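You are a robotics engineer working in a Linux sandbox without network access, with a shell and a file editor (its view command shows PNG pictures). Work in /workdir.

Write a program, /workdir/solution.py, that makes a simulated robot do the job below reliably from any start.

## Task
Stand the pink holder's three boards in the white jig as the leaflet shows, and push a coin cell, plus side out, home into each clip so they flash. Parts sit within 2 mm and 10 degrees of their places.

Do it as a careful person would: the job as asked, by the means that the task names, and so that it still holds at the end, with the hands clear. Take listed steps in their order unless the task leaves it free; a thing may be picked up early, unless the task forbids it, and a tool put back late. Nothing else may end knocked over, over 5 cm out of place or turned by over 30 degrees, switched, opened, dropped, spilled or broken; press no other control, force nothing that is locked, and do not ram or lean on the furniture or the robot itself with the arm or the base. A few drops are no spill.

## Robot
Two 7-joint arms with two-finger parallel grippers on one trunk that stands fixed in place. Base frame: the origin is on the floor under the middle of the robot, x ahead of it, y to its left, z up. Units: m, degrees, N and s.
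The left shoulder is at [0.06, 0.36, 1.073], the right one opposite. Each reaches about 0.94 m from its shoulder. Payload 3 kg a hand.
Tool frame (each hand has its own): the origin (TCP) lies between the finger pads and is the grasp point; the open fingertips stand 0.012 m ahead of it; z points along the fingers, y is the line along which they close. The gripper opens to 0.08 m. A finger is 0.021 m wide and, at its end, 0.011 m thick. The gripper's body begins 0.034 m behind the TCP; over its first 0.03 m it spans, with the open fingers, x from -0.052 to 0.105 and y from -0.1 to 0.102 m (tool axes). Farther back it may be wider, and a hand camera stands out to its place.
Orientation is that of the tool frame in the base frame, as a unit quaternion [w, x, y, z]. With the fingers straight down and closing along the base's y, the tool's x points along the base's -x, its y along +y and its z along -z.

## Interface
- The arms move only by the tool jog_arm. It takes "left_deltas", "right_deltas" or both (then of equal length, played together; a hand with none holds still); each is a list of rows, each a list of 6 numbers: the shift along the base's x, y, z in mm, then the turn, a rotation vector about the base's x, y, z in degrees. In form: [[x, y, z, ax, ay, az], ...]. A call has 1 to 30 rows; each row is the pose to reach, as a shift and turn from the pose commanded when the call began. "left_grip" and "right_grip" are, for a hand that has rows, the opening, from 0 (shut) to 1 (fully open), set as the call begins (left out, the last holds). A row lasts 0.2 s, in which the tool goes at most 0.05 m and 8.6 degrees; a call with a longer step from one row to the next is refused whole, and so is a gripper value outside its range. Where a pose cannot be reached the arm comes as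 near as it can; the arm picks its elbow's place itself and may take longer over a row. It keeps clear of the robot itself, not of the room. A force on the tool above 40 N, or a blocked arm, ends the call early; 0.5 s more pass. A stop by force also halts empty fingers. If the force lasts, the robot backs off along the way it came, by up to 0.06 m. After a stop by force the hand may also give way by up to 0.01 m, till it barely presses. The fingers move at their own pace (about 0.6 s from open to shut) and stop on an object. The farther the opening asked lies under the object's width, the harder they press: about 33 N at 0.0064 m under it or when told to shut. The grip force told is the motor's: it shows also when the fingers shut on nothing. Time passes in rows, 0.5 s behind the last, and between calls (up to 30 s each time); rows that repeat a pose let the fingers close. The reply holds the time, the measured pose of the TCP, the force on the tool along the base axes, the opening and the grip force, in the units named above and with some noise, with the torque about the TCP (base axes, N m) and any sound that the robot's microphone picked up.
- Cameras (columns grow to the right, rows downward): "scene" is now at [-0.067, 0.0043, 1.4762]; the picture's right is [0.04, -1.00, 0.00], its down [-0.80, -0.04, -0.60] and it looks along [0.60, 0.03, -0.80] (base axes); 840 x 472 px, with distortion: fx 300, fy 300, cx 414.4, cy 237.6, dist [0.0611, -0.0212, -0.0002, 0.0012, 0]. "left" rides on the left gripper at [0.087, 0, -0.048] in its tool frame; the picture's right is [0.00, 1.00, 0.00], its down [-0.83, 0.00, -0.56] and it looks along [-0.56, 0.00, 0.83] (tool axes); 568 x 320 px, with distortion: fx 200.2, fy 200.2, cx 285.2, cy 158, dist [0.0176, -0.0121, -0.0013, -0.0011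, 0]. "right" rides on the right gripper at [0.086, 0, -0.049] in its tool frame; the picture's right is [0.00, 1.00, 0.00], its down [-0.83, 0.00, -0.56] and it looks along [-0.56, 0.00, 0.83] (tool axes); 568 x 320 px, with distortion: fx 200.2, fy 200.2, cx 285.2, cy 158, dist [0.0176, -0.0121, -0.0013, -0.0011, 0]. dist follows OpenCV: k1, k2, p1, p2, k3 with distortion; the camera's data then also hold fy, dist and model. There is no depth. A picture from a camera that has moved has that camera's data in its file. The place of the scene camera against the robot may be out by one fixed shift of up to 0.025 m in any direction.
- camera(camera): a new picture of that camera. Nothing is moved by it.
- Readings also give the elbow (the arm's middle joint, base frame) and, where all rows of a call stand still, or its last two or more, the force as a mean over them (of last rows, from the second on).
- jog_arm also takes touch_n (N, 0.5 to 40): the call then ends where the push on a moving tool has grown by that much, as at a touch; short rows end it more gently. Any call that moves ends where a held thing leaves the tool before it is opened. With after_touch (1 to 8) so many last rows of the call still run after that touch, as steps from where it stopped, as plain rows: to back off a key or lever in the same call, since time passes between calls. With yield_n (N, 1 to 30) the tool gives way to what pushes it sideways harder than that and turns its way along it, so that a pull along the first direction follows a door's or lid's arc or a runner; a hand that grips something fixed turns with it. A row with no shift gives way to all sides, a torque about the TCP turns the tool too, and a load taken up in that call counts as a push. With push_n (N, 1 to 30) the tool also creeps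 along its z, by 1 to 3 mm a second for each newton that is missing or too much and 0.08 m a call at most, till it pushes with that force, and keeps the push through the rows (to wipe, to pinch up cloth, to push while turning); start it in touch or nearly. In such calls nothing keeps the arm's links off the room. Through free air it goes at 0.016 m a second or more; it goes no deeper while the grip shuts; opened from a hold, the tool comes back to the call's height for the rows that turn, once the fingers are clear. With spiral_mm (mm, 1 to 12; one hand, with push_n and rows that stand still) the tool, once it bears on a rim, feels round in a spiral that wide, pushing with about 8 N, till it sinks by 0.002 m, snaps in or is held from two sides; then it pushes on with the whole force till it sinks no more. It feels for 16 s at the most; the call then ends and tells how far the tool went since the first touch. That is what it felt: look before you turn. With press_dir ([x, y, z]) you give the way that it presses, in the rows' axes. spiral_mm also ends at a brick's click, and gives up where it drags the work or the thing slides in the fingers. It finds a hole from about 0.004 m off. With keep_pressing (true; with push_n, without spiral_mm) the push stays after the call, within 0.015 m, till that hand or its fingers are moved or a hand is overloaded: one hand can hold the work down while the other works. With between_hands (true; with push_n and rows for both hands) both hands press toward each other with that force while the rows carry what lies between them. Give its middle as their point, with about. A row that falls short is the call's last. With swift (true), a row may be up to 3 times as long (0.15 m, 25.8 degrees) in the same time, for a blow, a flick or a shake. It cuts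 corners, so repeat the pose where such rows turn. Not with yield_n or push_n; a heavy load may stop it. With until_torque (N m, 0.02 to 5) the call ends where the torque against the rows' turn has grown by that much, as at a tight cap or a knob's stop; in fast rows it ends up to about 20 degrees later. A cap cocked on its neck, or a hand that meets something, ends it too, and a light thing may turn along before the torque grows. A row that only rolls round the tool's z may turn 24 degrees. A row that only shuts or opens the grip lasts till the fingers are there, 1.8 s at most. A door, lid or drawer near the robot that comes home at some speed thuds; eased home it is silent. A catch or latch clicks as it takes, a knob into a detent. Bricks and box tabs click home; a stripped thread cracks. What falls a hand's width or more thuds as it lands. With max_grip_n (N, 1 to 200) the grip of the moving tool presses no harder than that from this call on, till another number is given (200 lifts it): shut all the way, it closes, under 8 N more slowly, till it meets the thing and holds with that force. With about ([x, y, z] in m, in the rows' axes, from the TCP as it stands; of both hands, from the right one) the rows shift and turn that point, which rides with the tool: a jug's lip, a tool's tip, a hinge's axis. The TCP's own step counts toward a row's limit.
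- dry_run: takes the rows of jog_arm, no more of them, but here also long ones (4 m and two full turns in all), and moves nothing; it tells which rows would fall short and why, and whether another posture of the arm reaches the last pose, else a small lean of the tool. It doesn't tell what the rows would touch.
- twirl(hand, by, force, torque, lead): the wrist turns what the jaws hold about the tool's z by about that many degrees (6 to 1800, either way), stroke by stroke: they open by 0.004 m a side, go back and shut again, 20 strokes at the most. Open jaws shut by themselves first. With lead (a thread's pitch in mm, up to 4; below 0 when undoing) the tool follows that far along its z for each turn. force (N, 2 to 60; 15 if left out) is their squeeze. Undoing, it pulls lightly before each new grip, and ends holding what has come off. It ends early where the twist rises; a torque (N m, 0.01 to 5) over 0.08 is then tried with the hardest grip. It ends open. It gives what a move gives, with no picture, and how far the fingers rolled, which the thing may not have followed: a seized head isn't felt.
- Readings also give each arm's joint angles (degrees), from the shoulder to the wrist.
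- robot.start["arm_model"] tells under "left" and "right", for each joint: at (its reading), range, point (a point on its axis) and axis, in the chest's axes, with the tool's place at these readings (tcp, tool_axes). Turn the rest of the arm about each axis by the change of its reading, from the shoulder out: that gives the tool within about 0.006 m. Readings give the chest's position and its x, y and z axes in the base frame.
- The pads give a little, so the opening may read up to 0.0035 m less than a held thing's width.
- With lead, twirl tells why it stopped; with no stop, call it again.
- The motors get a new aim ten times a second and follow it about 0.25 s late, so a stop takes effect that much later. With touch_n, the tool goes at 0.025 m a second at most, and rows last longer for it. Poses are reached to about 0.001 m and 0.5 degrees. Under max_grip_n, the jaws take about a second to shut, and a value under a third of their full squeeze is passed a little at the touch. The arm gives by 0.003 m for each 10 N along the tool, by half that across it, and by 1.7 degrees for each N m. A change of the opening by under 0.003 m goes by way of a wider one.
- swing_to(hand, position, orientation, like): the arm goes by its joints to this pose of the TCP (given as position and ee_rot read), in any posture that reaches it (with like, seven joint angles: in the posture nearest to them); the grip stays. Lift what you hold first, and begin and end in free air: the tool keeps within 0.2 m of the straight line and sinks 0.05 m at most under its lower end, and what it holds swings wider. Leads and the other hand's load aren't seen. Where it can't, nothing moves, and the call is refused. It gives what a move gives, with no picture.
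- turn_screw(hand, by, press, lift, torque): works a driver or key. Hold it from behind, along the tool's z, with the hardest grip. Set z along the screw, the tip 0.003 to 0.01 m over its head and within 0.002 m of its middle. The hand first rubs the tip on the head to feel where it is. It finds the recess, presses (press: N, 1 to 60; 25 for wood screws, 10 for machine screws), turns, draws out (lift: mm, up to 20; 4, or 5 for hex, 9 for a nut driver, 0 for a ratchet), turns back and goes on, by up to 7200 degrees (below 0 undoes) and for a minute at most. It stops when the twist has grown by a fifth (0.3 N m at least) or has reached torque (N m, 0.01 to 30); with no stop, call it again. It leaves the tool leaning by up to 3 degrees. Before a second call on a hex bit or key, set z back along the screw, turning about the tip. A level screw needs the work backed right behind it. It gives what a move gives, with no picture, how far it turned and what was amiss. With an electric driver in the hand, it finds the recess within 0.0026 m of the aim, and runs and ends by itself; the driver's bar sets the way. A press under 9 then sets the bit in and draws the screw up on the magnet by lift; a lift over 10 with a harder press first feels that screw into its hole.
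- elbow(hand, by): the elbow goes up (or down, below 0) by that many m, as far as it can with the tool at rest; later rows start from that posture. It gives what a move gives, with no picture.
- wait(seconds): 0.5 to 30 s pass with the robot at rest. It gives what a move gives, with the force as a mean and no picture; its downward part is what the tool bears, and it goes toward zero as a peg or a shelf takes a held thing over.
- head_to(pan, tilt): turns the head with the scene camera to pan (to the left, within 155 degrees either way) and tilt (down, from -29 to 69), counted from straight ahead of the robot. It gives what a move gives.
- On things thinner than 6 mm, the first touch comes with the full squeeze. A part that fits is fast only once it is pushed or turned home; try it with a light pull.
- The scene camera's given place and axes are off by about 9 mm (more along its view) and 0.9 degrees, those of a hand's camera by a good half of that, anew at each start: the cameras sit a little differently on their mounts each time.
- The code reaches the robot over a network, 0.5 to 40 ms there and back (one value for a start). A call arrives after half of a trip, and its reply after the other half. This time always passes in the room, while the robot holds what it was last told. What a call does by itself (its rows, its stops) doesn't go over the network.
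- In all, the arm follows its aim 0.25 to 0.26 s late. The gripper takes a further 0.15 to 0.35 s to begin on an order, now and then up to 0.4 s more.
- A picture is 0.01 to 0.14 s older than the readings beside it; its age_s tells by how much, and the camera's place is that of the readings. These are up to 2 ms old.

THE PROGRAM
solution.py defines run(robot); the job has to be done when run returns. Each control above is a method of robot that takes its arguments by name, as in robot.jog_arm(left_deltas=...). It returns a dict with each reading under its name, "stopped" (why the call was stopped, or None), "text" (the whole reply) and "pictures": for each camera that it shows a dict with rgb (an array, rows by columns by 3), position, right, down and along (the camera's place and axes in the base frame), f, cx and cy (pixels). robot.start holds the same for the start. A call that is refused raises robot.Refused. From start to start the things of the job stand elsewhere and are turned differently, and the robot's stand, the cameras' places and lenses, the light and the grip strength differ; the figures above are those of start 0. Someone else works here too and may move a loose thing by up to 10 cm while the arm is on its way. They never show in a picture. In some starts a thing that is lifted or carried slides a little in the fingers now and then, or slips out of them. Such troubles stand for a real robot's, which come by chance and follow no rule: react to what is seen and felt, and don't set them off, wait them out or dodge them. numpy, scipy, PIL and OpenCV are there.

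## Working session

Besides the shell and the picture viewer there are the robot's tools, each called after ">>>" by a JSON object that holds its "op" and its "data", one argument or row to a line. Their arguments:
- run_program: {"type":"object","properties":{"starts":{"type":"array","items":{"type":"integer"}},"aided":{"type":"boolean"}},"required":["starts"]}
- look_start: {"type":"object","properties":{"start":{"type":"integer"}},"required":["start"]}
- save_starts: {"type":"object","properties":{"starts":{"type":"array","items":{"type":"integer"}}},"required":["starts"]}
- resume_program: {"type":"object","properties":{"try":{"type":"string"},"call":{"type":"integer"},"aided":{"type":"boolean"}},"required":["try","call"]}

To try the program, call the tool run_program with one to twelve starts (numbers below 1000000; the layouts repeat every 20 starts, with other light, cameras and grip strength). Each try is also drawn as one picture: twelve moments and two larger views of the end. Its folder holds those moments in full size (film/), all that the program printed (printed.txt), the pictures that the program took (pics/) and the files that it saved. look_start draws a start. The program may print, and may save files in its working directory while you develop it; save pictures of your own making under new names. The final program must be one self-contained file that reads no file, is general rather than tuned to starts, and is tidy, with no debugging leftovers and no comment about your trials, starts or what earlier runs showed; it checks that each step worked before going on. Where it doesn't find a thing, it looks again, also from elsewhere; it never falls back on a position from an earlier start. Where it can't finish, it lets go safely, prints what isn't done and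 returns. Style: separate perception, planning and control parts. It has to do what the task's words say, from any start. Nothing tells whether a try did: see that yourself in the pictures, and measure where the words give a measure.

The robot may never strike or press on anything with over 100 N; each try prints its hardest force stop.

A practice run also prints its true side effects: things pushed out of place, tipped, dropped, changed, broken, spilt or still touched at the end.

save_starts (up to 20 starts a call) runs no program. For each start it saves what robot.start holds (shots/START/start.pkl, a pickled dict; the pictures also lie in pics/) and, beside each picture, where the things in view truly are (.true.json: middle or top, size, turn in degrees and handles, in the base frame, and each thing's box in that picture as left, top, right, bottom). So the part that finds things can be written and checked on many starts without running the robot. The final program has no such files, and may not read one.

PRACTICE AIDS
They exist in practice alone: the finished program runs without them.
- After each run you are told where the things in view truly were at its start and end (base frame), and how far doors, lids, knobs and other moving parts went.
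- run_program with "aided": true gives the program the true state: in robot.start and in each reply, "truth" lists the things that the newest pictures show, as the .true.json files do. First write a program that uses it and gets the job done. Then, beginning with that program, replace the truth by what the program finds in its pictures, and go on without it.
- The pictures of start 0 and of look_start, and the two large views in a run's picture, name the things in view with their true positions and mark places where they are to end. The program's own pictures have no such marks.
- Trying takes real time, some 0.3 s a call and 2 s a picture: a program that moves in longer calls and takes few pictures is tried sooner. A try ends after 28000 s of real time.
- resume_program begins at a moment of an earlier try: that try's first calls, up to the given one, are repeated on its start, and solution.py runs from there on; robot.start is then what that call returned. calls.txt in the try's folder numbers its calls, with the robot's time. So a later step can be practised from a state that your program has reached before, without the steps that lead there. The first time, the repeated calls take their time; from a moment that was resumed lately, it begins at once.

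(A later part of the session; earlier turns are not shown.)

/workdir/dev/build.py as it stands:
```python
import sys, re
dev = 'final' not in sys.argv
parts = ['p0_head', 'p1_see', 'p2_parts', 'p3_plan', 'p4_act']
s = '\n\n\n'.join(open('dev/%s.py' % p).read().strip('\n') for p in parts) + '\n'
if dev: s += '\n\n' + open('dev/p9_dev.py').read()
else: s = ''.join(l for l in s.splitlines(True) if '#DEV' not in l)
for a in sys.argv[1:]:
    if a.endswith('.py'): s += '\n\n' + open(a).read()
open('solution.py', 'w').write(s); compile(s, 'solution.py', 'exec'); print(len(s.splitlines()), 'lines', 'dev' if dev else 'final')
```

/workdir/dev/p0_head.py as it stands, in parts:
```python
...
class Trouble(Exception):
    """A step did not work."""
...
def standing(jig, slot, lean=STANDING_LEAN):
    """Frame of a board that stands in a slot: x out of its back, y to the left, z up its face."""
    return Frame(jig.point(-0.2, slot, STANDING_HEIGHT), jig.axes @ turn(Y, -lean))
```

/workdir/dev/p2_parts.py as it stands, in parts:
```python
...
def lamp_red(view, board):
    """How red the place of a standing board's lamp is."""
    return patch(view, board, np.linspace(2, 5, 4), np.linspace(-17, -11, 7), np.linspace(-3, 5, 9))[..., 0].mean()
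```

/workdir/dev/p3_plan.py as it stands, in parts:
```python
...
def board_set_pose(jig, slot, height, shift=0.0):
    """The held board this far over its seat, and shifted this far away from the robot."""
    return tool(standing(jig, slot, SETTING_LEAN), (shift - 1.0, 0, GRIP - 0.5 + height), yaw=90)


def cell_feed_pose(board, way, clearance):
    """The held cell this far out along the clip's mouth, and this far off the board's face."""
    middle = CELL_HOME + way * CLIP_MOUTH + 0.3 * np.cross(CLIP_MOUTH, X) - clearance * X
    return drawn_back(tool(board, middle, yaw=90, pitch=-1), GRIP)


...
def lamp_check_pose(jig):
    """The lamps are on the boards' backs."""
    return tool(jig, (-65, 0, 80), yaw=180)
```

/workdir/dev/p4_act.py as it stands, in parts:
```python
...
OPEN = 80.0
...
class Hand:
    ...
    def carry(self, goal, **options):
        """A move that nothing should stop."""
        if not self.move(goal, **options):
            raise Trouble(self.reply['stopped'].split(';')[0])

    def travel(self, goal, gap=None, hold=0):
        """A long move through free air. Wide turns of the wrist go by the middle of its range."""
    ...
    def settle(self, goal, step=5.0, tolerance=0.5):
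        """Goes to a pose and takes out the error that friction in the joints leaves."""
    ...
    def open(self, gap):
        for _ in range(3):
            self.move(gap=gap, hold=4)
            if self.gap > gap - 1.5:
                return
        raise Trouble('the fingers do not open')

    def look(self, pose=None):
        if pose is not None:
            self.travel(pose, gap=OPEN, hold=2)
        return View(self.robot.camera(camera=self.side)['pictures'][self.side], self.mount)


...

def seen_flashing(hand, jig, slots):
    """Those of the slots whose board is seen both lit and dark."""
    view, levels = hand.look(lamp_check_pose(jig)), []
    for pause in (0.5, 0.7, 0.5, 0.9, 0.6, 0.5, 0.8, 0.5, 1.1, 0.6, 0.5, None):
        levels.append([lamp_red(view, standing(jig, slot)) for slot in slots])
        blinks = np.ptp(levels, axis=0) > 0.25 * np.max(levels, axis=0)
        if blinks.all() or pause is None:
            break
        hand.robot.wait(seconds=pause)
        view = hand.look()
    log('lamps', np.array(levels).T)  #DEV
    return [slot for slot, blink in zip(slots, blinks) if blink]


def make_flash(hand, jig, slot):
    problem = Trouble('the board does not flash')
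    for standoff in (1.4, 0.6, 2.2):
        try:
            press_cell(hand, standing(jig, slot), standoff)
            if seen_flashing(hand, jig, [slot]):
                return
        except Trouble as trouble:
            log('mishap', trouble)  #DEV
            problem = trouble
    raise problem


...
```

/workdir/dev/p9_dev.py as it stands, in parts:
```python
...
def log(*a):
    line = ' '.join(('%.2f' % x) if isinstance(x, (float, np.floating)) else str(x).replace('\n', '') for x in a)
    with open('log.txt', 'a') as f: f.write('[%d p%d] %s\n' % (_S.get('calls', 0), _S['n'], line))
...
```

View /workdir/tmp/home.png

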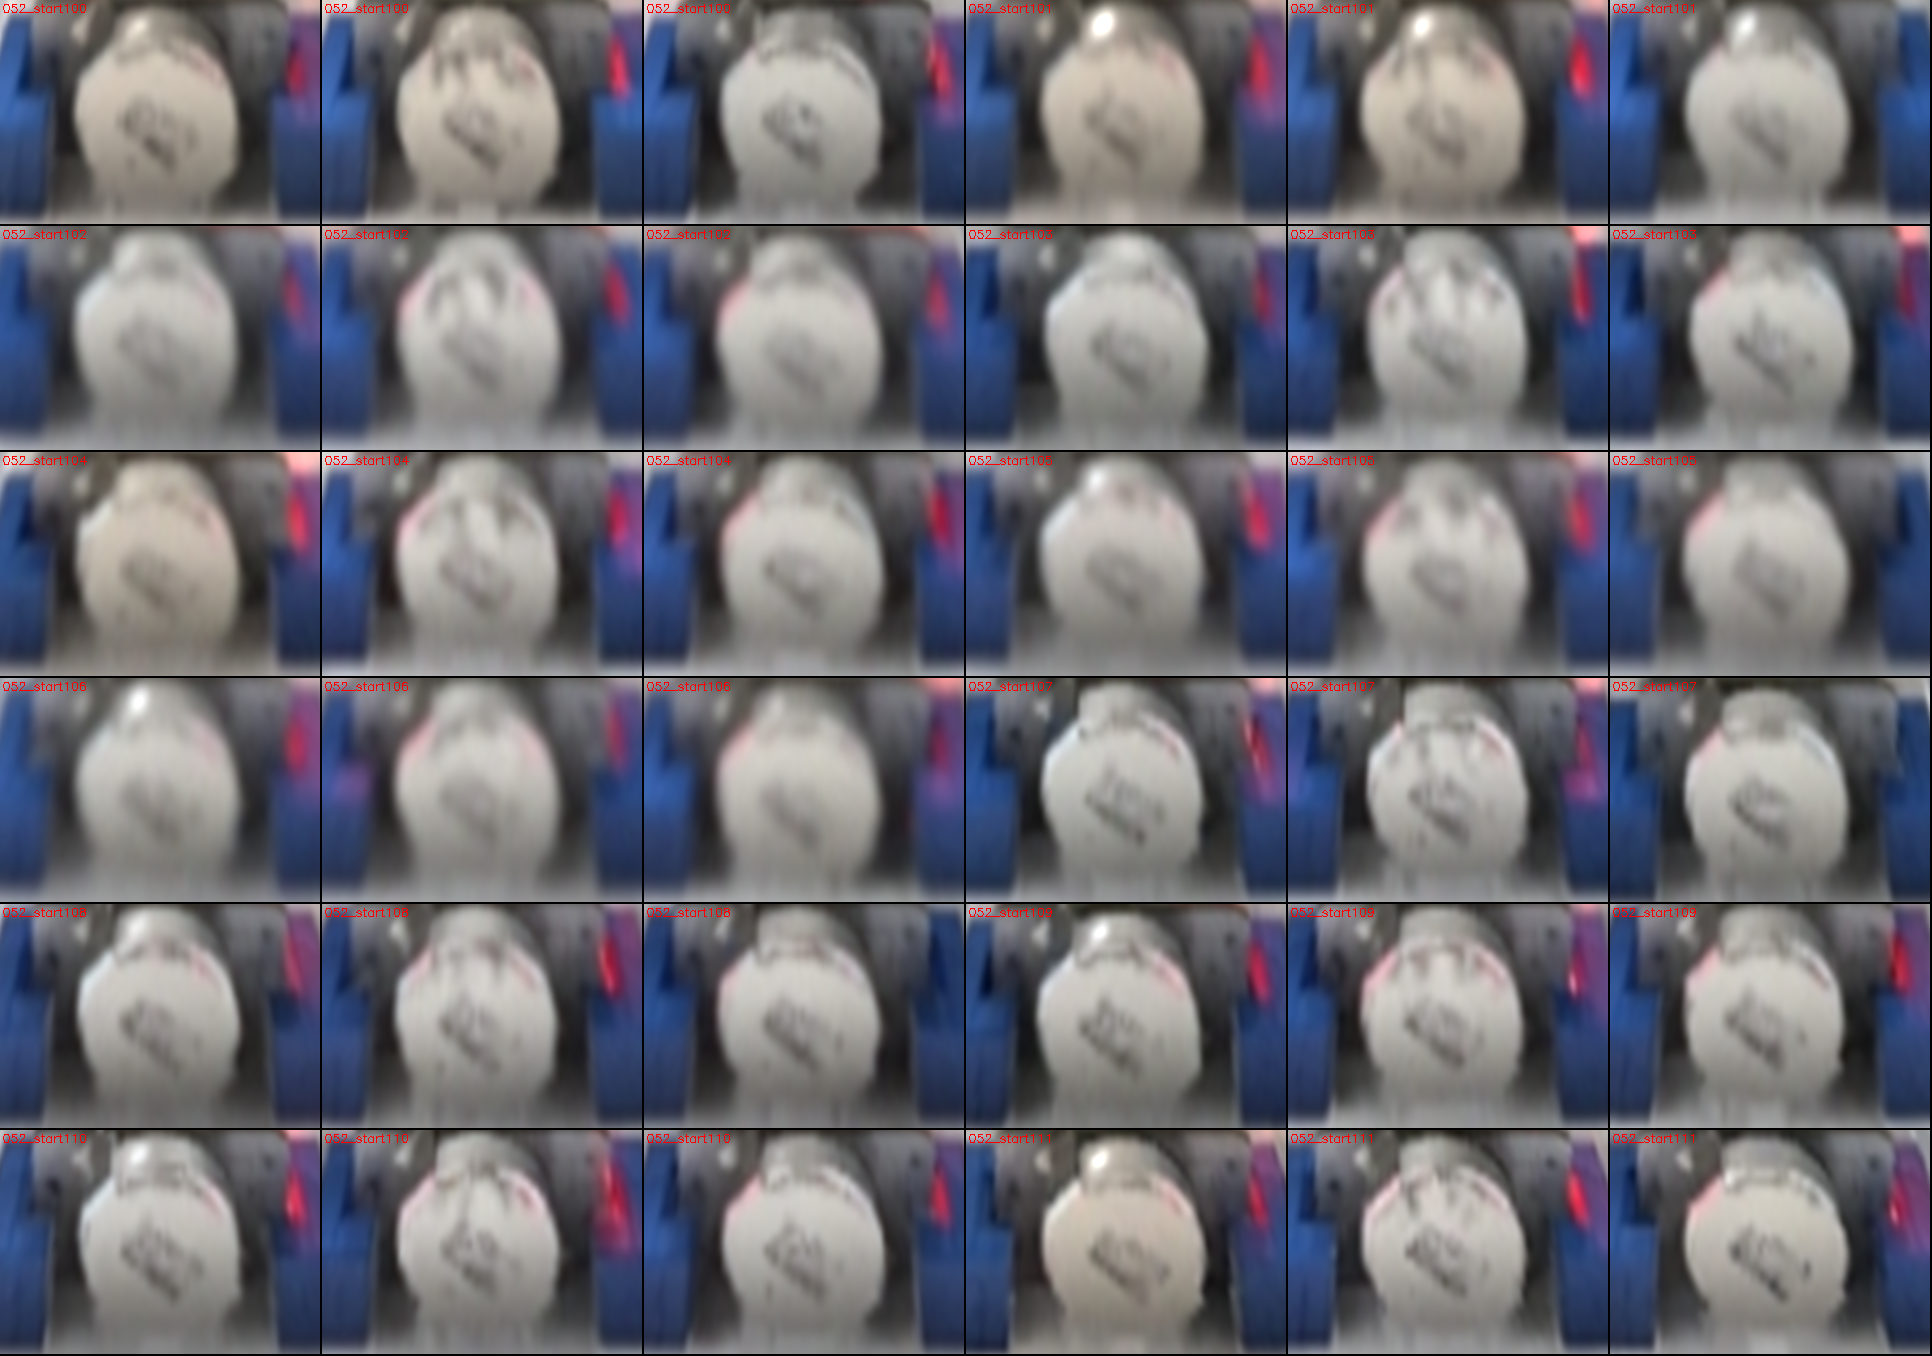

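```bash
cd /workdir && python - <<'E'
s=open('dev/p4_act.py').read()
a=s.index('def seen_flashing'); b=s.index('def make_flash')
s=s[:a]+'''def seen_flashing(hand, jig, slots):
    """Those of the slots whose board is seen both lit and dark. Uneven pauses keep out of step with the lamps."""
    hand.travel(lamp_check_pose(jig), gap=OPEN, hold=2)
    levels = []
    for count in range(24):
        view = hand.look()
        levels.append([lamp_red(view, standing(jig, slot)) for slot in slots])
        blinks = np.ptp(levels, axis=0) > 0.25 * np.max(levels, axis=0)
        if blinks.all():
            break
        hand.robot.wait(seconds=0.5 + 0.618 * count % 1)
    log('lamps', np.array(levels).T)  #DEV
    return [slot for slot, blink in zip(slots, blinks) if blink]


'''+s[b:]
open('dev/p4_act.py','w').write(s)
E
cat > dev/inj1.py <<'E'
_cnt = {}
def _nth(name):
    _cnt[name] = _cnt.get(name, 0) + 1; return _cnt[name]
_enter = enter_slot
def enter_slot(hand, jig, slot):
    if _nth('enter') == 1:
        hand.settle(board_set_pose(jig, slot, 15, 0)); raise Trouble('INJ slot')
    return _enter(hand, jig, slot)
_seated = seen_seated
def seen_seated(hand, jig, slot):
    r = _seated(hand, jig, slot)
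    return False if _nth('seated') == 2 else r
_feed = feed_cell
def feed_cell(hand, board):
    if _nth('feed') in (1, 4):
        hand.travel(cell_feed_pose(board, 38, 3)); hand.settle(cell_feed_pose(board, 22, 3))
        hand.carry(cell_feed_pose(board, 22, -0.4), hold=1); hand.carry(cell_feed_pose(board, 17, -0.4), step=1)
        hand.carry(cell_feed_pose(board, 24, 1), step=2)
        raise Trouble('INJ feed')
    _feed(hand, board)
_flash = seen_flashing
def seen_flashing(hand, jig, slots):
    r = _flash(hand, jig, slots)
    return [] if _nth('flash') in (2, 3) else r
E
python dev/build.py dev/inj1.py
```

```text
966 lines dev
```

>>> {"op": "run_program", "data": {
  "starts": [1,7],
  "aided": true
}}

```text
start 1: the program ran to its end; ended at 713 s after 447 calls; force stops 1, the hardest at 40 N; side effects: none; picture: runs/053_start1/film.png
truly, at the start (base frame, m): fresh coin cell middle [0.41, 0.18, 0.768], turned -90.0 degrees; fresh coin cell middle [0.41, 0.135, 0.768], turned -90.0 degrees; flasher board middle [0.41, -0.05, 0.768], turned 0.0 degrees; fresh coin cell middle [0.41, 0.09, 0.768], turned -90.0 degrees; leaflet middle [0.675, 0.062, 0.883], turned -92.0 degrees; strip of 14 circuit boards middle [0.822, 0.314, 0.753], turned -93.0 degrees; strip of 13 circuit boards middle [0.816, 0.383, 0.777], turned 74.0 degrees; strip of 11 circuit boards middle [0.795, 0.418, 0.774], turned 87.0 degrees; strip of 13 circuit boards middle [0.837, 0.354, 0.765], turned -94.0 degrees; strip of 13 circuit boards middle [0.835, 0.343, 0.759], turned 88.0 degrees; strip of 14 circuit boards middle [0.829, 0.391, 0.766], turned -91.0 degrees; strip of 14 circuit boards middle [0.842, 0.35, 0.753], turned -92.0 degrees;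 strip of 14 circuit boards middle [0.84, 0.385, 0.759], turned 91.0 degrees
truly, at the end (base frame, m): flasher board middle [0.404, 0.01, 0.761], turned -176.0 degrees; fresh coin cell middle [0.41, 0.18, 0.768], turned -90.0 degrees; flasher board middle [0.503, 0.065, 0.776], turned -90.0 degrees; fresh coin cell middle [0.502, 0.066, 0.777], turned -89.0 degrees; flasher board middle [0.503, 0.01, 0.776], turned -90.0 degrees; fresh coin cell middle [0.502, 0.01, 0.776], turned -88.0 degrees; leaflet middle [0.675, 0.062, 0.883], turned -92.0 degrees; plug charger middle [0.615, 0.635, 0.762], turned 105.0 degrees
Not done: left board (INJ slot; then it did not sit down in the slot; then it does not show in its pocket).
Not done: left cell (its board does not stand).

start 7: the program ran to its end; ended at 761 s after 453 calls; force stops 0; side effects: none; picture: runs/053_start7/film.png
truly, at the start (base frame, m): flasher board middle [0.31, 0.08, 0.768], turned 0.0 degrees; fresh coin cell middle [0.31, 0.23, 0.768], turned -90.0 degrees; flasher board middle [0.31, 0.041, 0.768], turned -180.0 degrees; fresh coin cell middle [0.31, 0.185, 0.768], turned -90.0 degrees; flasher board middle [0.31, 0.0, 0.768], turned 0.0 degrees; fresh coin cell middle [0.31, 0.14, 0.768], turned -90.0 degrees; leaflet middle [0.571, 0.115, 0.883], turned -90.0 degrees; parts tray middle [0.76, 0.04, 0.767], turned 87.0 degrees; strip of 13 circuit boards middle [0.716, 0.433, 0.777], turned 74.0 degrees; strip of 11 circuit boards middle [0.694, 0.468, 0.774], turned 87.0 degrees; strip of 14 circuit boards middle [0.722, 0.364, 0.753], turned -93.0 degrees; strip of 13 circuit boards middle [0.737, 0.404, 0.765], turned -94.0 degrees; strip of 13 circuit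 boards middle [0.735, 0.393, 0.759], turned 88.0 degrees; strip of 14 circuit boards middle [0.729, 0.441, 0.766], turned -91.0 degrees; strip of 14 circuit boards middle [0.742, 0.4, 0.753], turned -92.0 degrees; strip of 14 circuit boards middle [0.721, 0.469, 0.762], turned 94.0 degrees
truly, at the end (base frame, m): flasher board middle [0.403, 0.172, 0.776], turned -90.0 degrees; fresh coin cell middle [0.402, 0.172, 0.776], turned -90.0 degrees; flasher board middle [0.403, 0.115, 0.776], turned -90.0 degrees; fresh coin cell middle [0.402, 0.116, 0.776], turned -88.0 degrees; flasher board middle [0.403, 0.059, 0.776], turned -90.0 degrees; fresh coin cell middle [0.402, 0.06, 0.776], turned -88.0 degrees; leaflet middle [0.571, 0.115, 0.883], turned -90.0 degrees; plug charger middle [0.515, 0.685, 0.762], turned 105.0 degrees; strip of 9 circuit boards middle [0.664, 0.655, 0.757], turned 107.0 degrees; strip of 9 circuit boards middle [0.68, 0.585, 0.753], turned 100.0 degrees; strip of 11 circuit boards middle [0.699, 0.583, 0.766], turned 120.0 degrees; strip of 8 circuit boards middle [0.695, 0.618, 0.757], turned -77.0 degrees; strip of 10 circuit boards middle [0.699, 0.592, 0.759], turned -78.0 degrees; strip of 12 circuit boards middle [0.69, 0.639, 0.753], turned -77.0 degrees; strip of 11 circuit boards middle [0.694, 0.468, 0.774], turned 87.0 degrees; strip of 14 circuit boards middle [0.723, 0.499, 0.767], turned -82.0 degrees
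Done: three boards stand in the jig and flash.
```

```bash
cd /workdir && for s in 1 7; do echo == $s; grep -vE 'support|rough|overview|edge' runs/053_start$s/log.txt | cut -c1-210 | head -42; done; grep -E 'stopped|home' runs/053_start1/log.txt | cut -c1-200;  grep -E 'stopped|home' runs/053_start7/log.txt | cut -c1-200
```

```text
== 1
[22 p10] site [ -3.48   0.34  -4.29   0.     0.01  -0.03 410.63  65.34   0.05 505.53  65.29   0.02 750.11]
[24 p11] clip -35.00 -1 0.44 0.11 0.39
[32 p12] grip board [-0.9  0.  14.7] -1.00 90 21 gap 5.40
[38 p12] mishap INJ slot
[48 p13] clip -35.00 -1 0.44 0.13 0.39
[53 p14] grip board [-1.2  0.1 15.6] 0.00 91 21 gap 5.30
[59 p15] over board [-0.5 -0.  15.6] -90.00 96 21 gap 5.20
[60 p15] down 0.00 [-0.83  0.91  0.88] [-1.68 -1.07  4.29]
[66 p16] over board [-0.9  0.6 15.6] -90.00 96 21 gap 5.20
[67 p16] down -0.90 [-0.34  0.71  0.99] [-2.48 -1.61  3.13]
[68 p16] deep [-0.73  0.61  4.66] [-5.27 -4.97 10.95]
[75 p19] stood [('board', [-4.2, -1.3, 2.0], 118)]
[78 p19] mishap it did not sit down in the slot
[81 p20] clip -35.00 -1 0.57 0.38 0.38
[84 p21] clip -35.00 1 0.63 0.39 0.39
[87 p22] clip -35.00 -1 0.48 0.38 0.37
[90 p23] clip -35.00 1 0.58 0.40 0.39
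[93 p24] clip -75.00 -1 0.17 0.13 0.39
[96 p25] clip -75.00 1 0.53 0.08 0.41
[104 p26] grip board [ 2.6  6.7 20.3] -175.00 60 27 gap 0.60
[105 p26] mishap the fingers did not get hold of it
[108 p27] clip -75.00 -1 0.15 0.12 0.38
[111 p28] clip -75.00 1 0.45 0.07 0.40
[119 p29] grip board [ 1.6  0.3 14.1] -180.00 88 21 gap 5.20
[127 p30] over board [ 0.7  0.4 13.8] -90.00 95 22 gap 5.10
[128 p30] down 0.00 [-0.05  0.11 -0.12] [-0.47 -0.62  0.64]
[129 p30] deep [-0.64  0.31 -0.35] [-0.52  1.22 -0.03]
[134 p32] stood [('board', [-2.4, -0.3, -0.2], 91)]
[137 p32] mishap it did not sit down in the slot
[143 p32] stopped stopped in row 6 (right hand): the force on the tool changed by as much as was asked; the commanded pose now lies on the row's line, as far along as the tool got [-0.3  1.1  0.3]
[147 p33] clip -75.00 -1 0.17 0.11 0.39
[150 p34] clip -75.00 1 0.51 0.09 0.39
[158 p35] grip board [ 1.8 -0.4 15.4] 180.00 91 21 gap 5.40
[167 p36] over board [ 1.6  0.1 14.8] -90.00 97 21 gap 5.30
[168 p36] down 0.00 [-0.65  0.91 -0.32] [-0.35  0.15 -0.38]
[169 p36] deep [-1.04  0.71 -0.15] [-2.72  1.23  0.24]
[174 p38] stood [('board', [-2.4, -0.3, -0.2], 95)]
[176 p39] clip -115.00 -1 0.43 0.11 0.38
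[182 p40] grip board [-0.6 -0.2 15.6] 0.00 87 21 gap 5.20
[188 p41] over board [-0.5  0.3 15. ] -91.00 95 22 gap 5.10
[189 p41] down 0.00 [-1.07 -0.29  0.68] [0.93 0.27 0.36]
[190 p41] deep [-0.96  0.01 -0.05] [0.43 0.4  0.13]
== 7
[22 p10] site [  1.72   4.21   1.34  -0.33  -0.35   0.26 310.19 115.36   0.05 405.13 115.34   0.07 750.07]
[24 p11] clip -35.00 -1 0.47 0.19 0.39
[28 p12] grip board [ 0.1 -0.1 14.9] 0.00 91 21 gap 5.10
[33 p12] mishap INJ slot
[41 p13] clip -35.00 -1 0.46 0.21 0.40
[47 p14] grip board [ 0.   0.4 14.6] 0.00 90 21 gap 4.90
[55 p15] over board [-0.2 -0.  14.3] -90.00 96 22 gap 4.90
[56 p15] down 0.00 [-0.49 -0.63 -0.29] [0.08 0.09 0.04]
[57 p15] deep [-0.58 -0.53 -0.62] [ 0.47 -0.18  0.03]
[62 p17] stood [('board', [-1.9, 0.7, -0.2], 95)]
[64 p18] clip -75.00 -1 0.17 0.14 0.40
[67 p19] clip -75.00 1 0.46 0.07 0.41
[73 p20] grip board [ 0.4 -0.4 15.3] 180.00 91 21 gap 5.40
[80 p21] over board [-0.1  0.2 14.6] -91.00 97 21 gap 4.80
[81 p21] down 0.00 [-0.45 -0.03  0.41] [-0.8  -0.15  0.06]
[82 p21] deep [-0.94  0.17  0.28] [-0.25  0.59  1.02]
[87 p23] stood [('board', [-2.0, 0.7, -0.2], 91)]
[90 p23] mishap it did not sit down in the slot
[98 p23] stopped stopped in row 8 (right hand): the force on the tool changed by as much as was asked; the commanded pose now lies on the row's line, as far along as the tool got [-1.2 -0.9 -0.8]
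[102 p24] clip -75.00 -1 0.18 0.16 0.40
[105 p25] clip -75.00 1 0.45 0.08 0.41
[111 p26] grip board [-1.2 -0.6 14.9] 180.00 90 21 gap 4.80
[117 p27] over board [-0.7 -0.1 14.5] -90.00 97 22 gap 4.80
[118 p27] down 0.00 [-0.75 -0.03  0.01] [-0.14 -0.24 -0.07]
[119 p27] deep [-0.94 -0.43  0.08] [ 0.23 -0.82 -0.05]
[124 p29] stood [('board', [-2.0, 0.7, -0.2], 95)]
[126 p30] clip -115.00 -1 0.43 0.13 0.38
[131 p31] grip board [ 0.1  0.3 15.2] 0.00 89 21 gap 4.90
[140 p32] over board [ 0.5  0.  15.1] -90.00 96 21 gap 4.90
[141 p32] down 0.00 [-0.82 -0.03  0.31] [0.22 0.23 0.15]
[142 p32] deep [-0.71  0.77  0.48] [-0.04 -0.69  0.02]
[147 p34] stood [('board', [-2.0, -0.3, -0.2], 95)]
[149 p35] plus 115.00 -1 0.26
[155 p36] grip  cell [ 0.4 -0.  14.9] -90.00 89 20 gap 1.60
[165 p36] mishap INJ feed
[174 p37] plus 115.00 -1 0.24
[179 p38] grip  cell [ 1.3  0.3 14.8] -90.00 89 20 gap 2.00
[184 p39] over  cell [ 0.7 -0.2 15.3] -90.00 95 20 gap 2.00
[187 p39] in 0.70 0.65 -0.25
[191 p40] rest [('board', [-1.9, 0.7, -0.2], 95), (' cell', [9.8, -0.3, 1.2], 97)]
[194 p40] stroke 29.70 29.50 [-1.37 -0.3   7.44]
[199 p40] stroke 29.40 28.20 [-0.65 -1.29  6.46]
[143 p32] stopped stopped in row 6 (right hand): the force on the tool changed by as much as was asked; the commanded pose now lies on the row's line, as far along as the tool got [-0.3  1.1  0.3]
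[267 p50] home [('board', [-2.4, -0.3, -0.2], 95), (' cell', [-0.1, 1.4, 1.2], 95)]
[324 p69] !! ['stopped in row 1 (right hand): the force on the tool passed its limit at 40 N (the readings are from after the stop); the commanded pose is now the measured one']
[324 p69] stopped stopped in row 1 (right hand): the force on the tool passed its limit at 40 N (the readings are from after the stop); the commanded pose is now the measured one [-1.04  0.23  4.25]
[343 p70] home [('board', [-2.4, 0.7, -0.2], 95), (' cell', [-0.8, 0.7, 1.3], 95)]
[365 p75] home [('board', [-2.4, -0.3, -0.2], 94), (' cell', [-0.9, 0.7, 0.3], 94)]
[383 p79] home [('board', [-2.4, 0.7, -0.2], 95), (' cell', [-0.8, 0.7, 1.3], 95)]
[98 p23] stopped stopped in row 8 (right hand): the force on the tool changed by as much as was asked; the commanded pose now lies on the row's line, as far along as the tool got [-1.2 -0.9 -0.8]
[207 p40] !! ['stopped in row 6 (right hand): the held thing left the tool; the commanded pose is now the measured one']
[207 p40] stopped stopped in row 6 (right hand): the held thing left the tool; the commanded pose is now the measured one [-0.02  0.79  0.44]
[211 p41] home [('board', [-1.9, 0.7, -0.2], 95), (' cell', [-0.8, 0.7, 0.8], 95)]
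[276 p52] home [('board', [-2.0, 0.7, -0.2], 95), (' cell', [-0.8, 0.7, 0.9], 95)]
[295 p59] !! ['stopped in row 4 (right hand): the held thing left the tool; the commanded pose is now the measured one']
[295 p59] stopped stopped in row 4 (right hand): the held thing left the tool; the commanded pose is now the measured one [ 1.2  4.7 -0.1]
[311 p60] home [('board', [-2.0, -0.3, -0.2], 95), (' cell', [-0.8, 0.7, 0.9], 95)]
[339 p67] home [('board', [-2.0, -0.3, -0.2], 95), (' cell', [-0.8, 0.7, 0.9], 95)]
[370 p74] stopped stopped in row 8 (right hand): the force on the tool changed by as much as was asked; the commanded pose now lies on the row's line, as far along as the tool got [-0.4  0.6  0.2]
[422 p79] home [('board', [-2.0, -0.3, -0.2], 95), (' cell', [-0.8, 0.7, 1.0], 95)]
```

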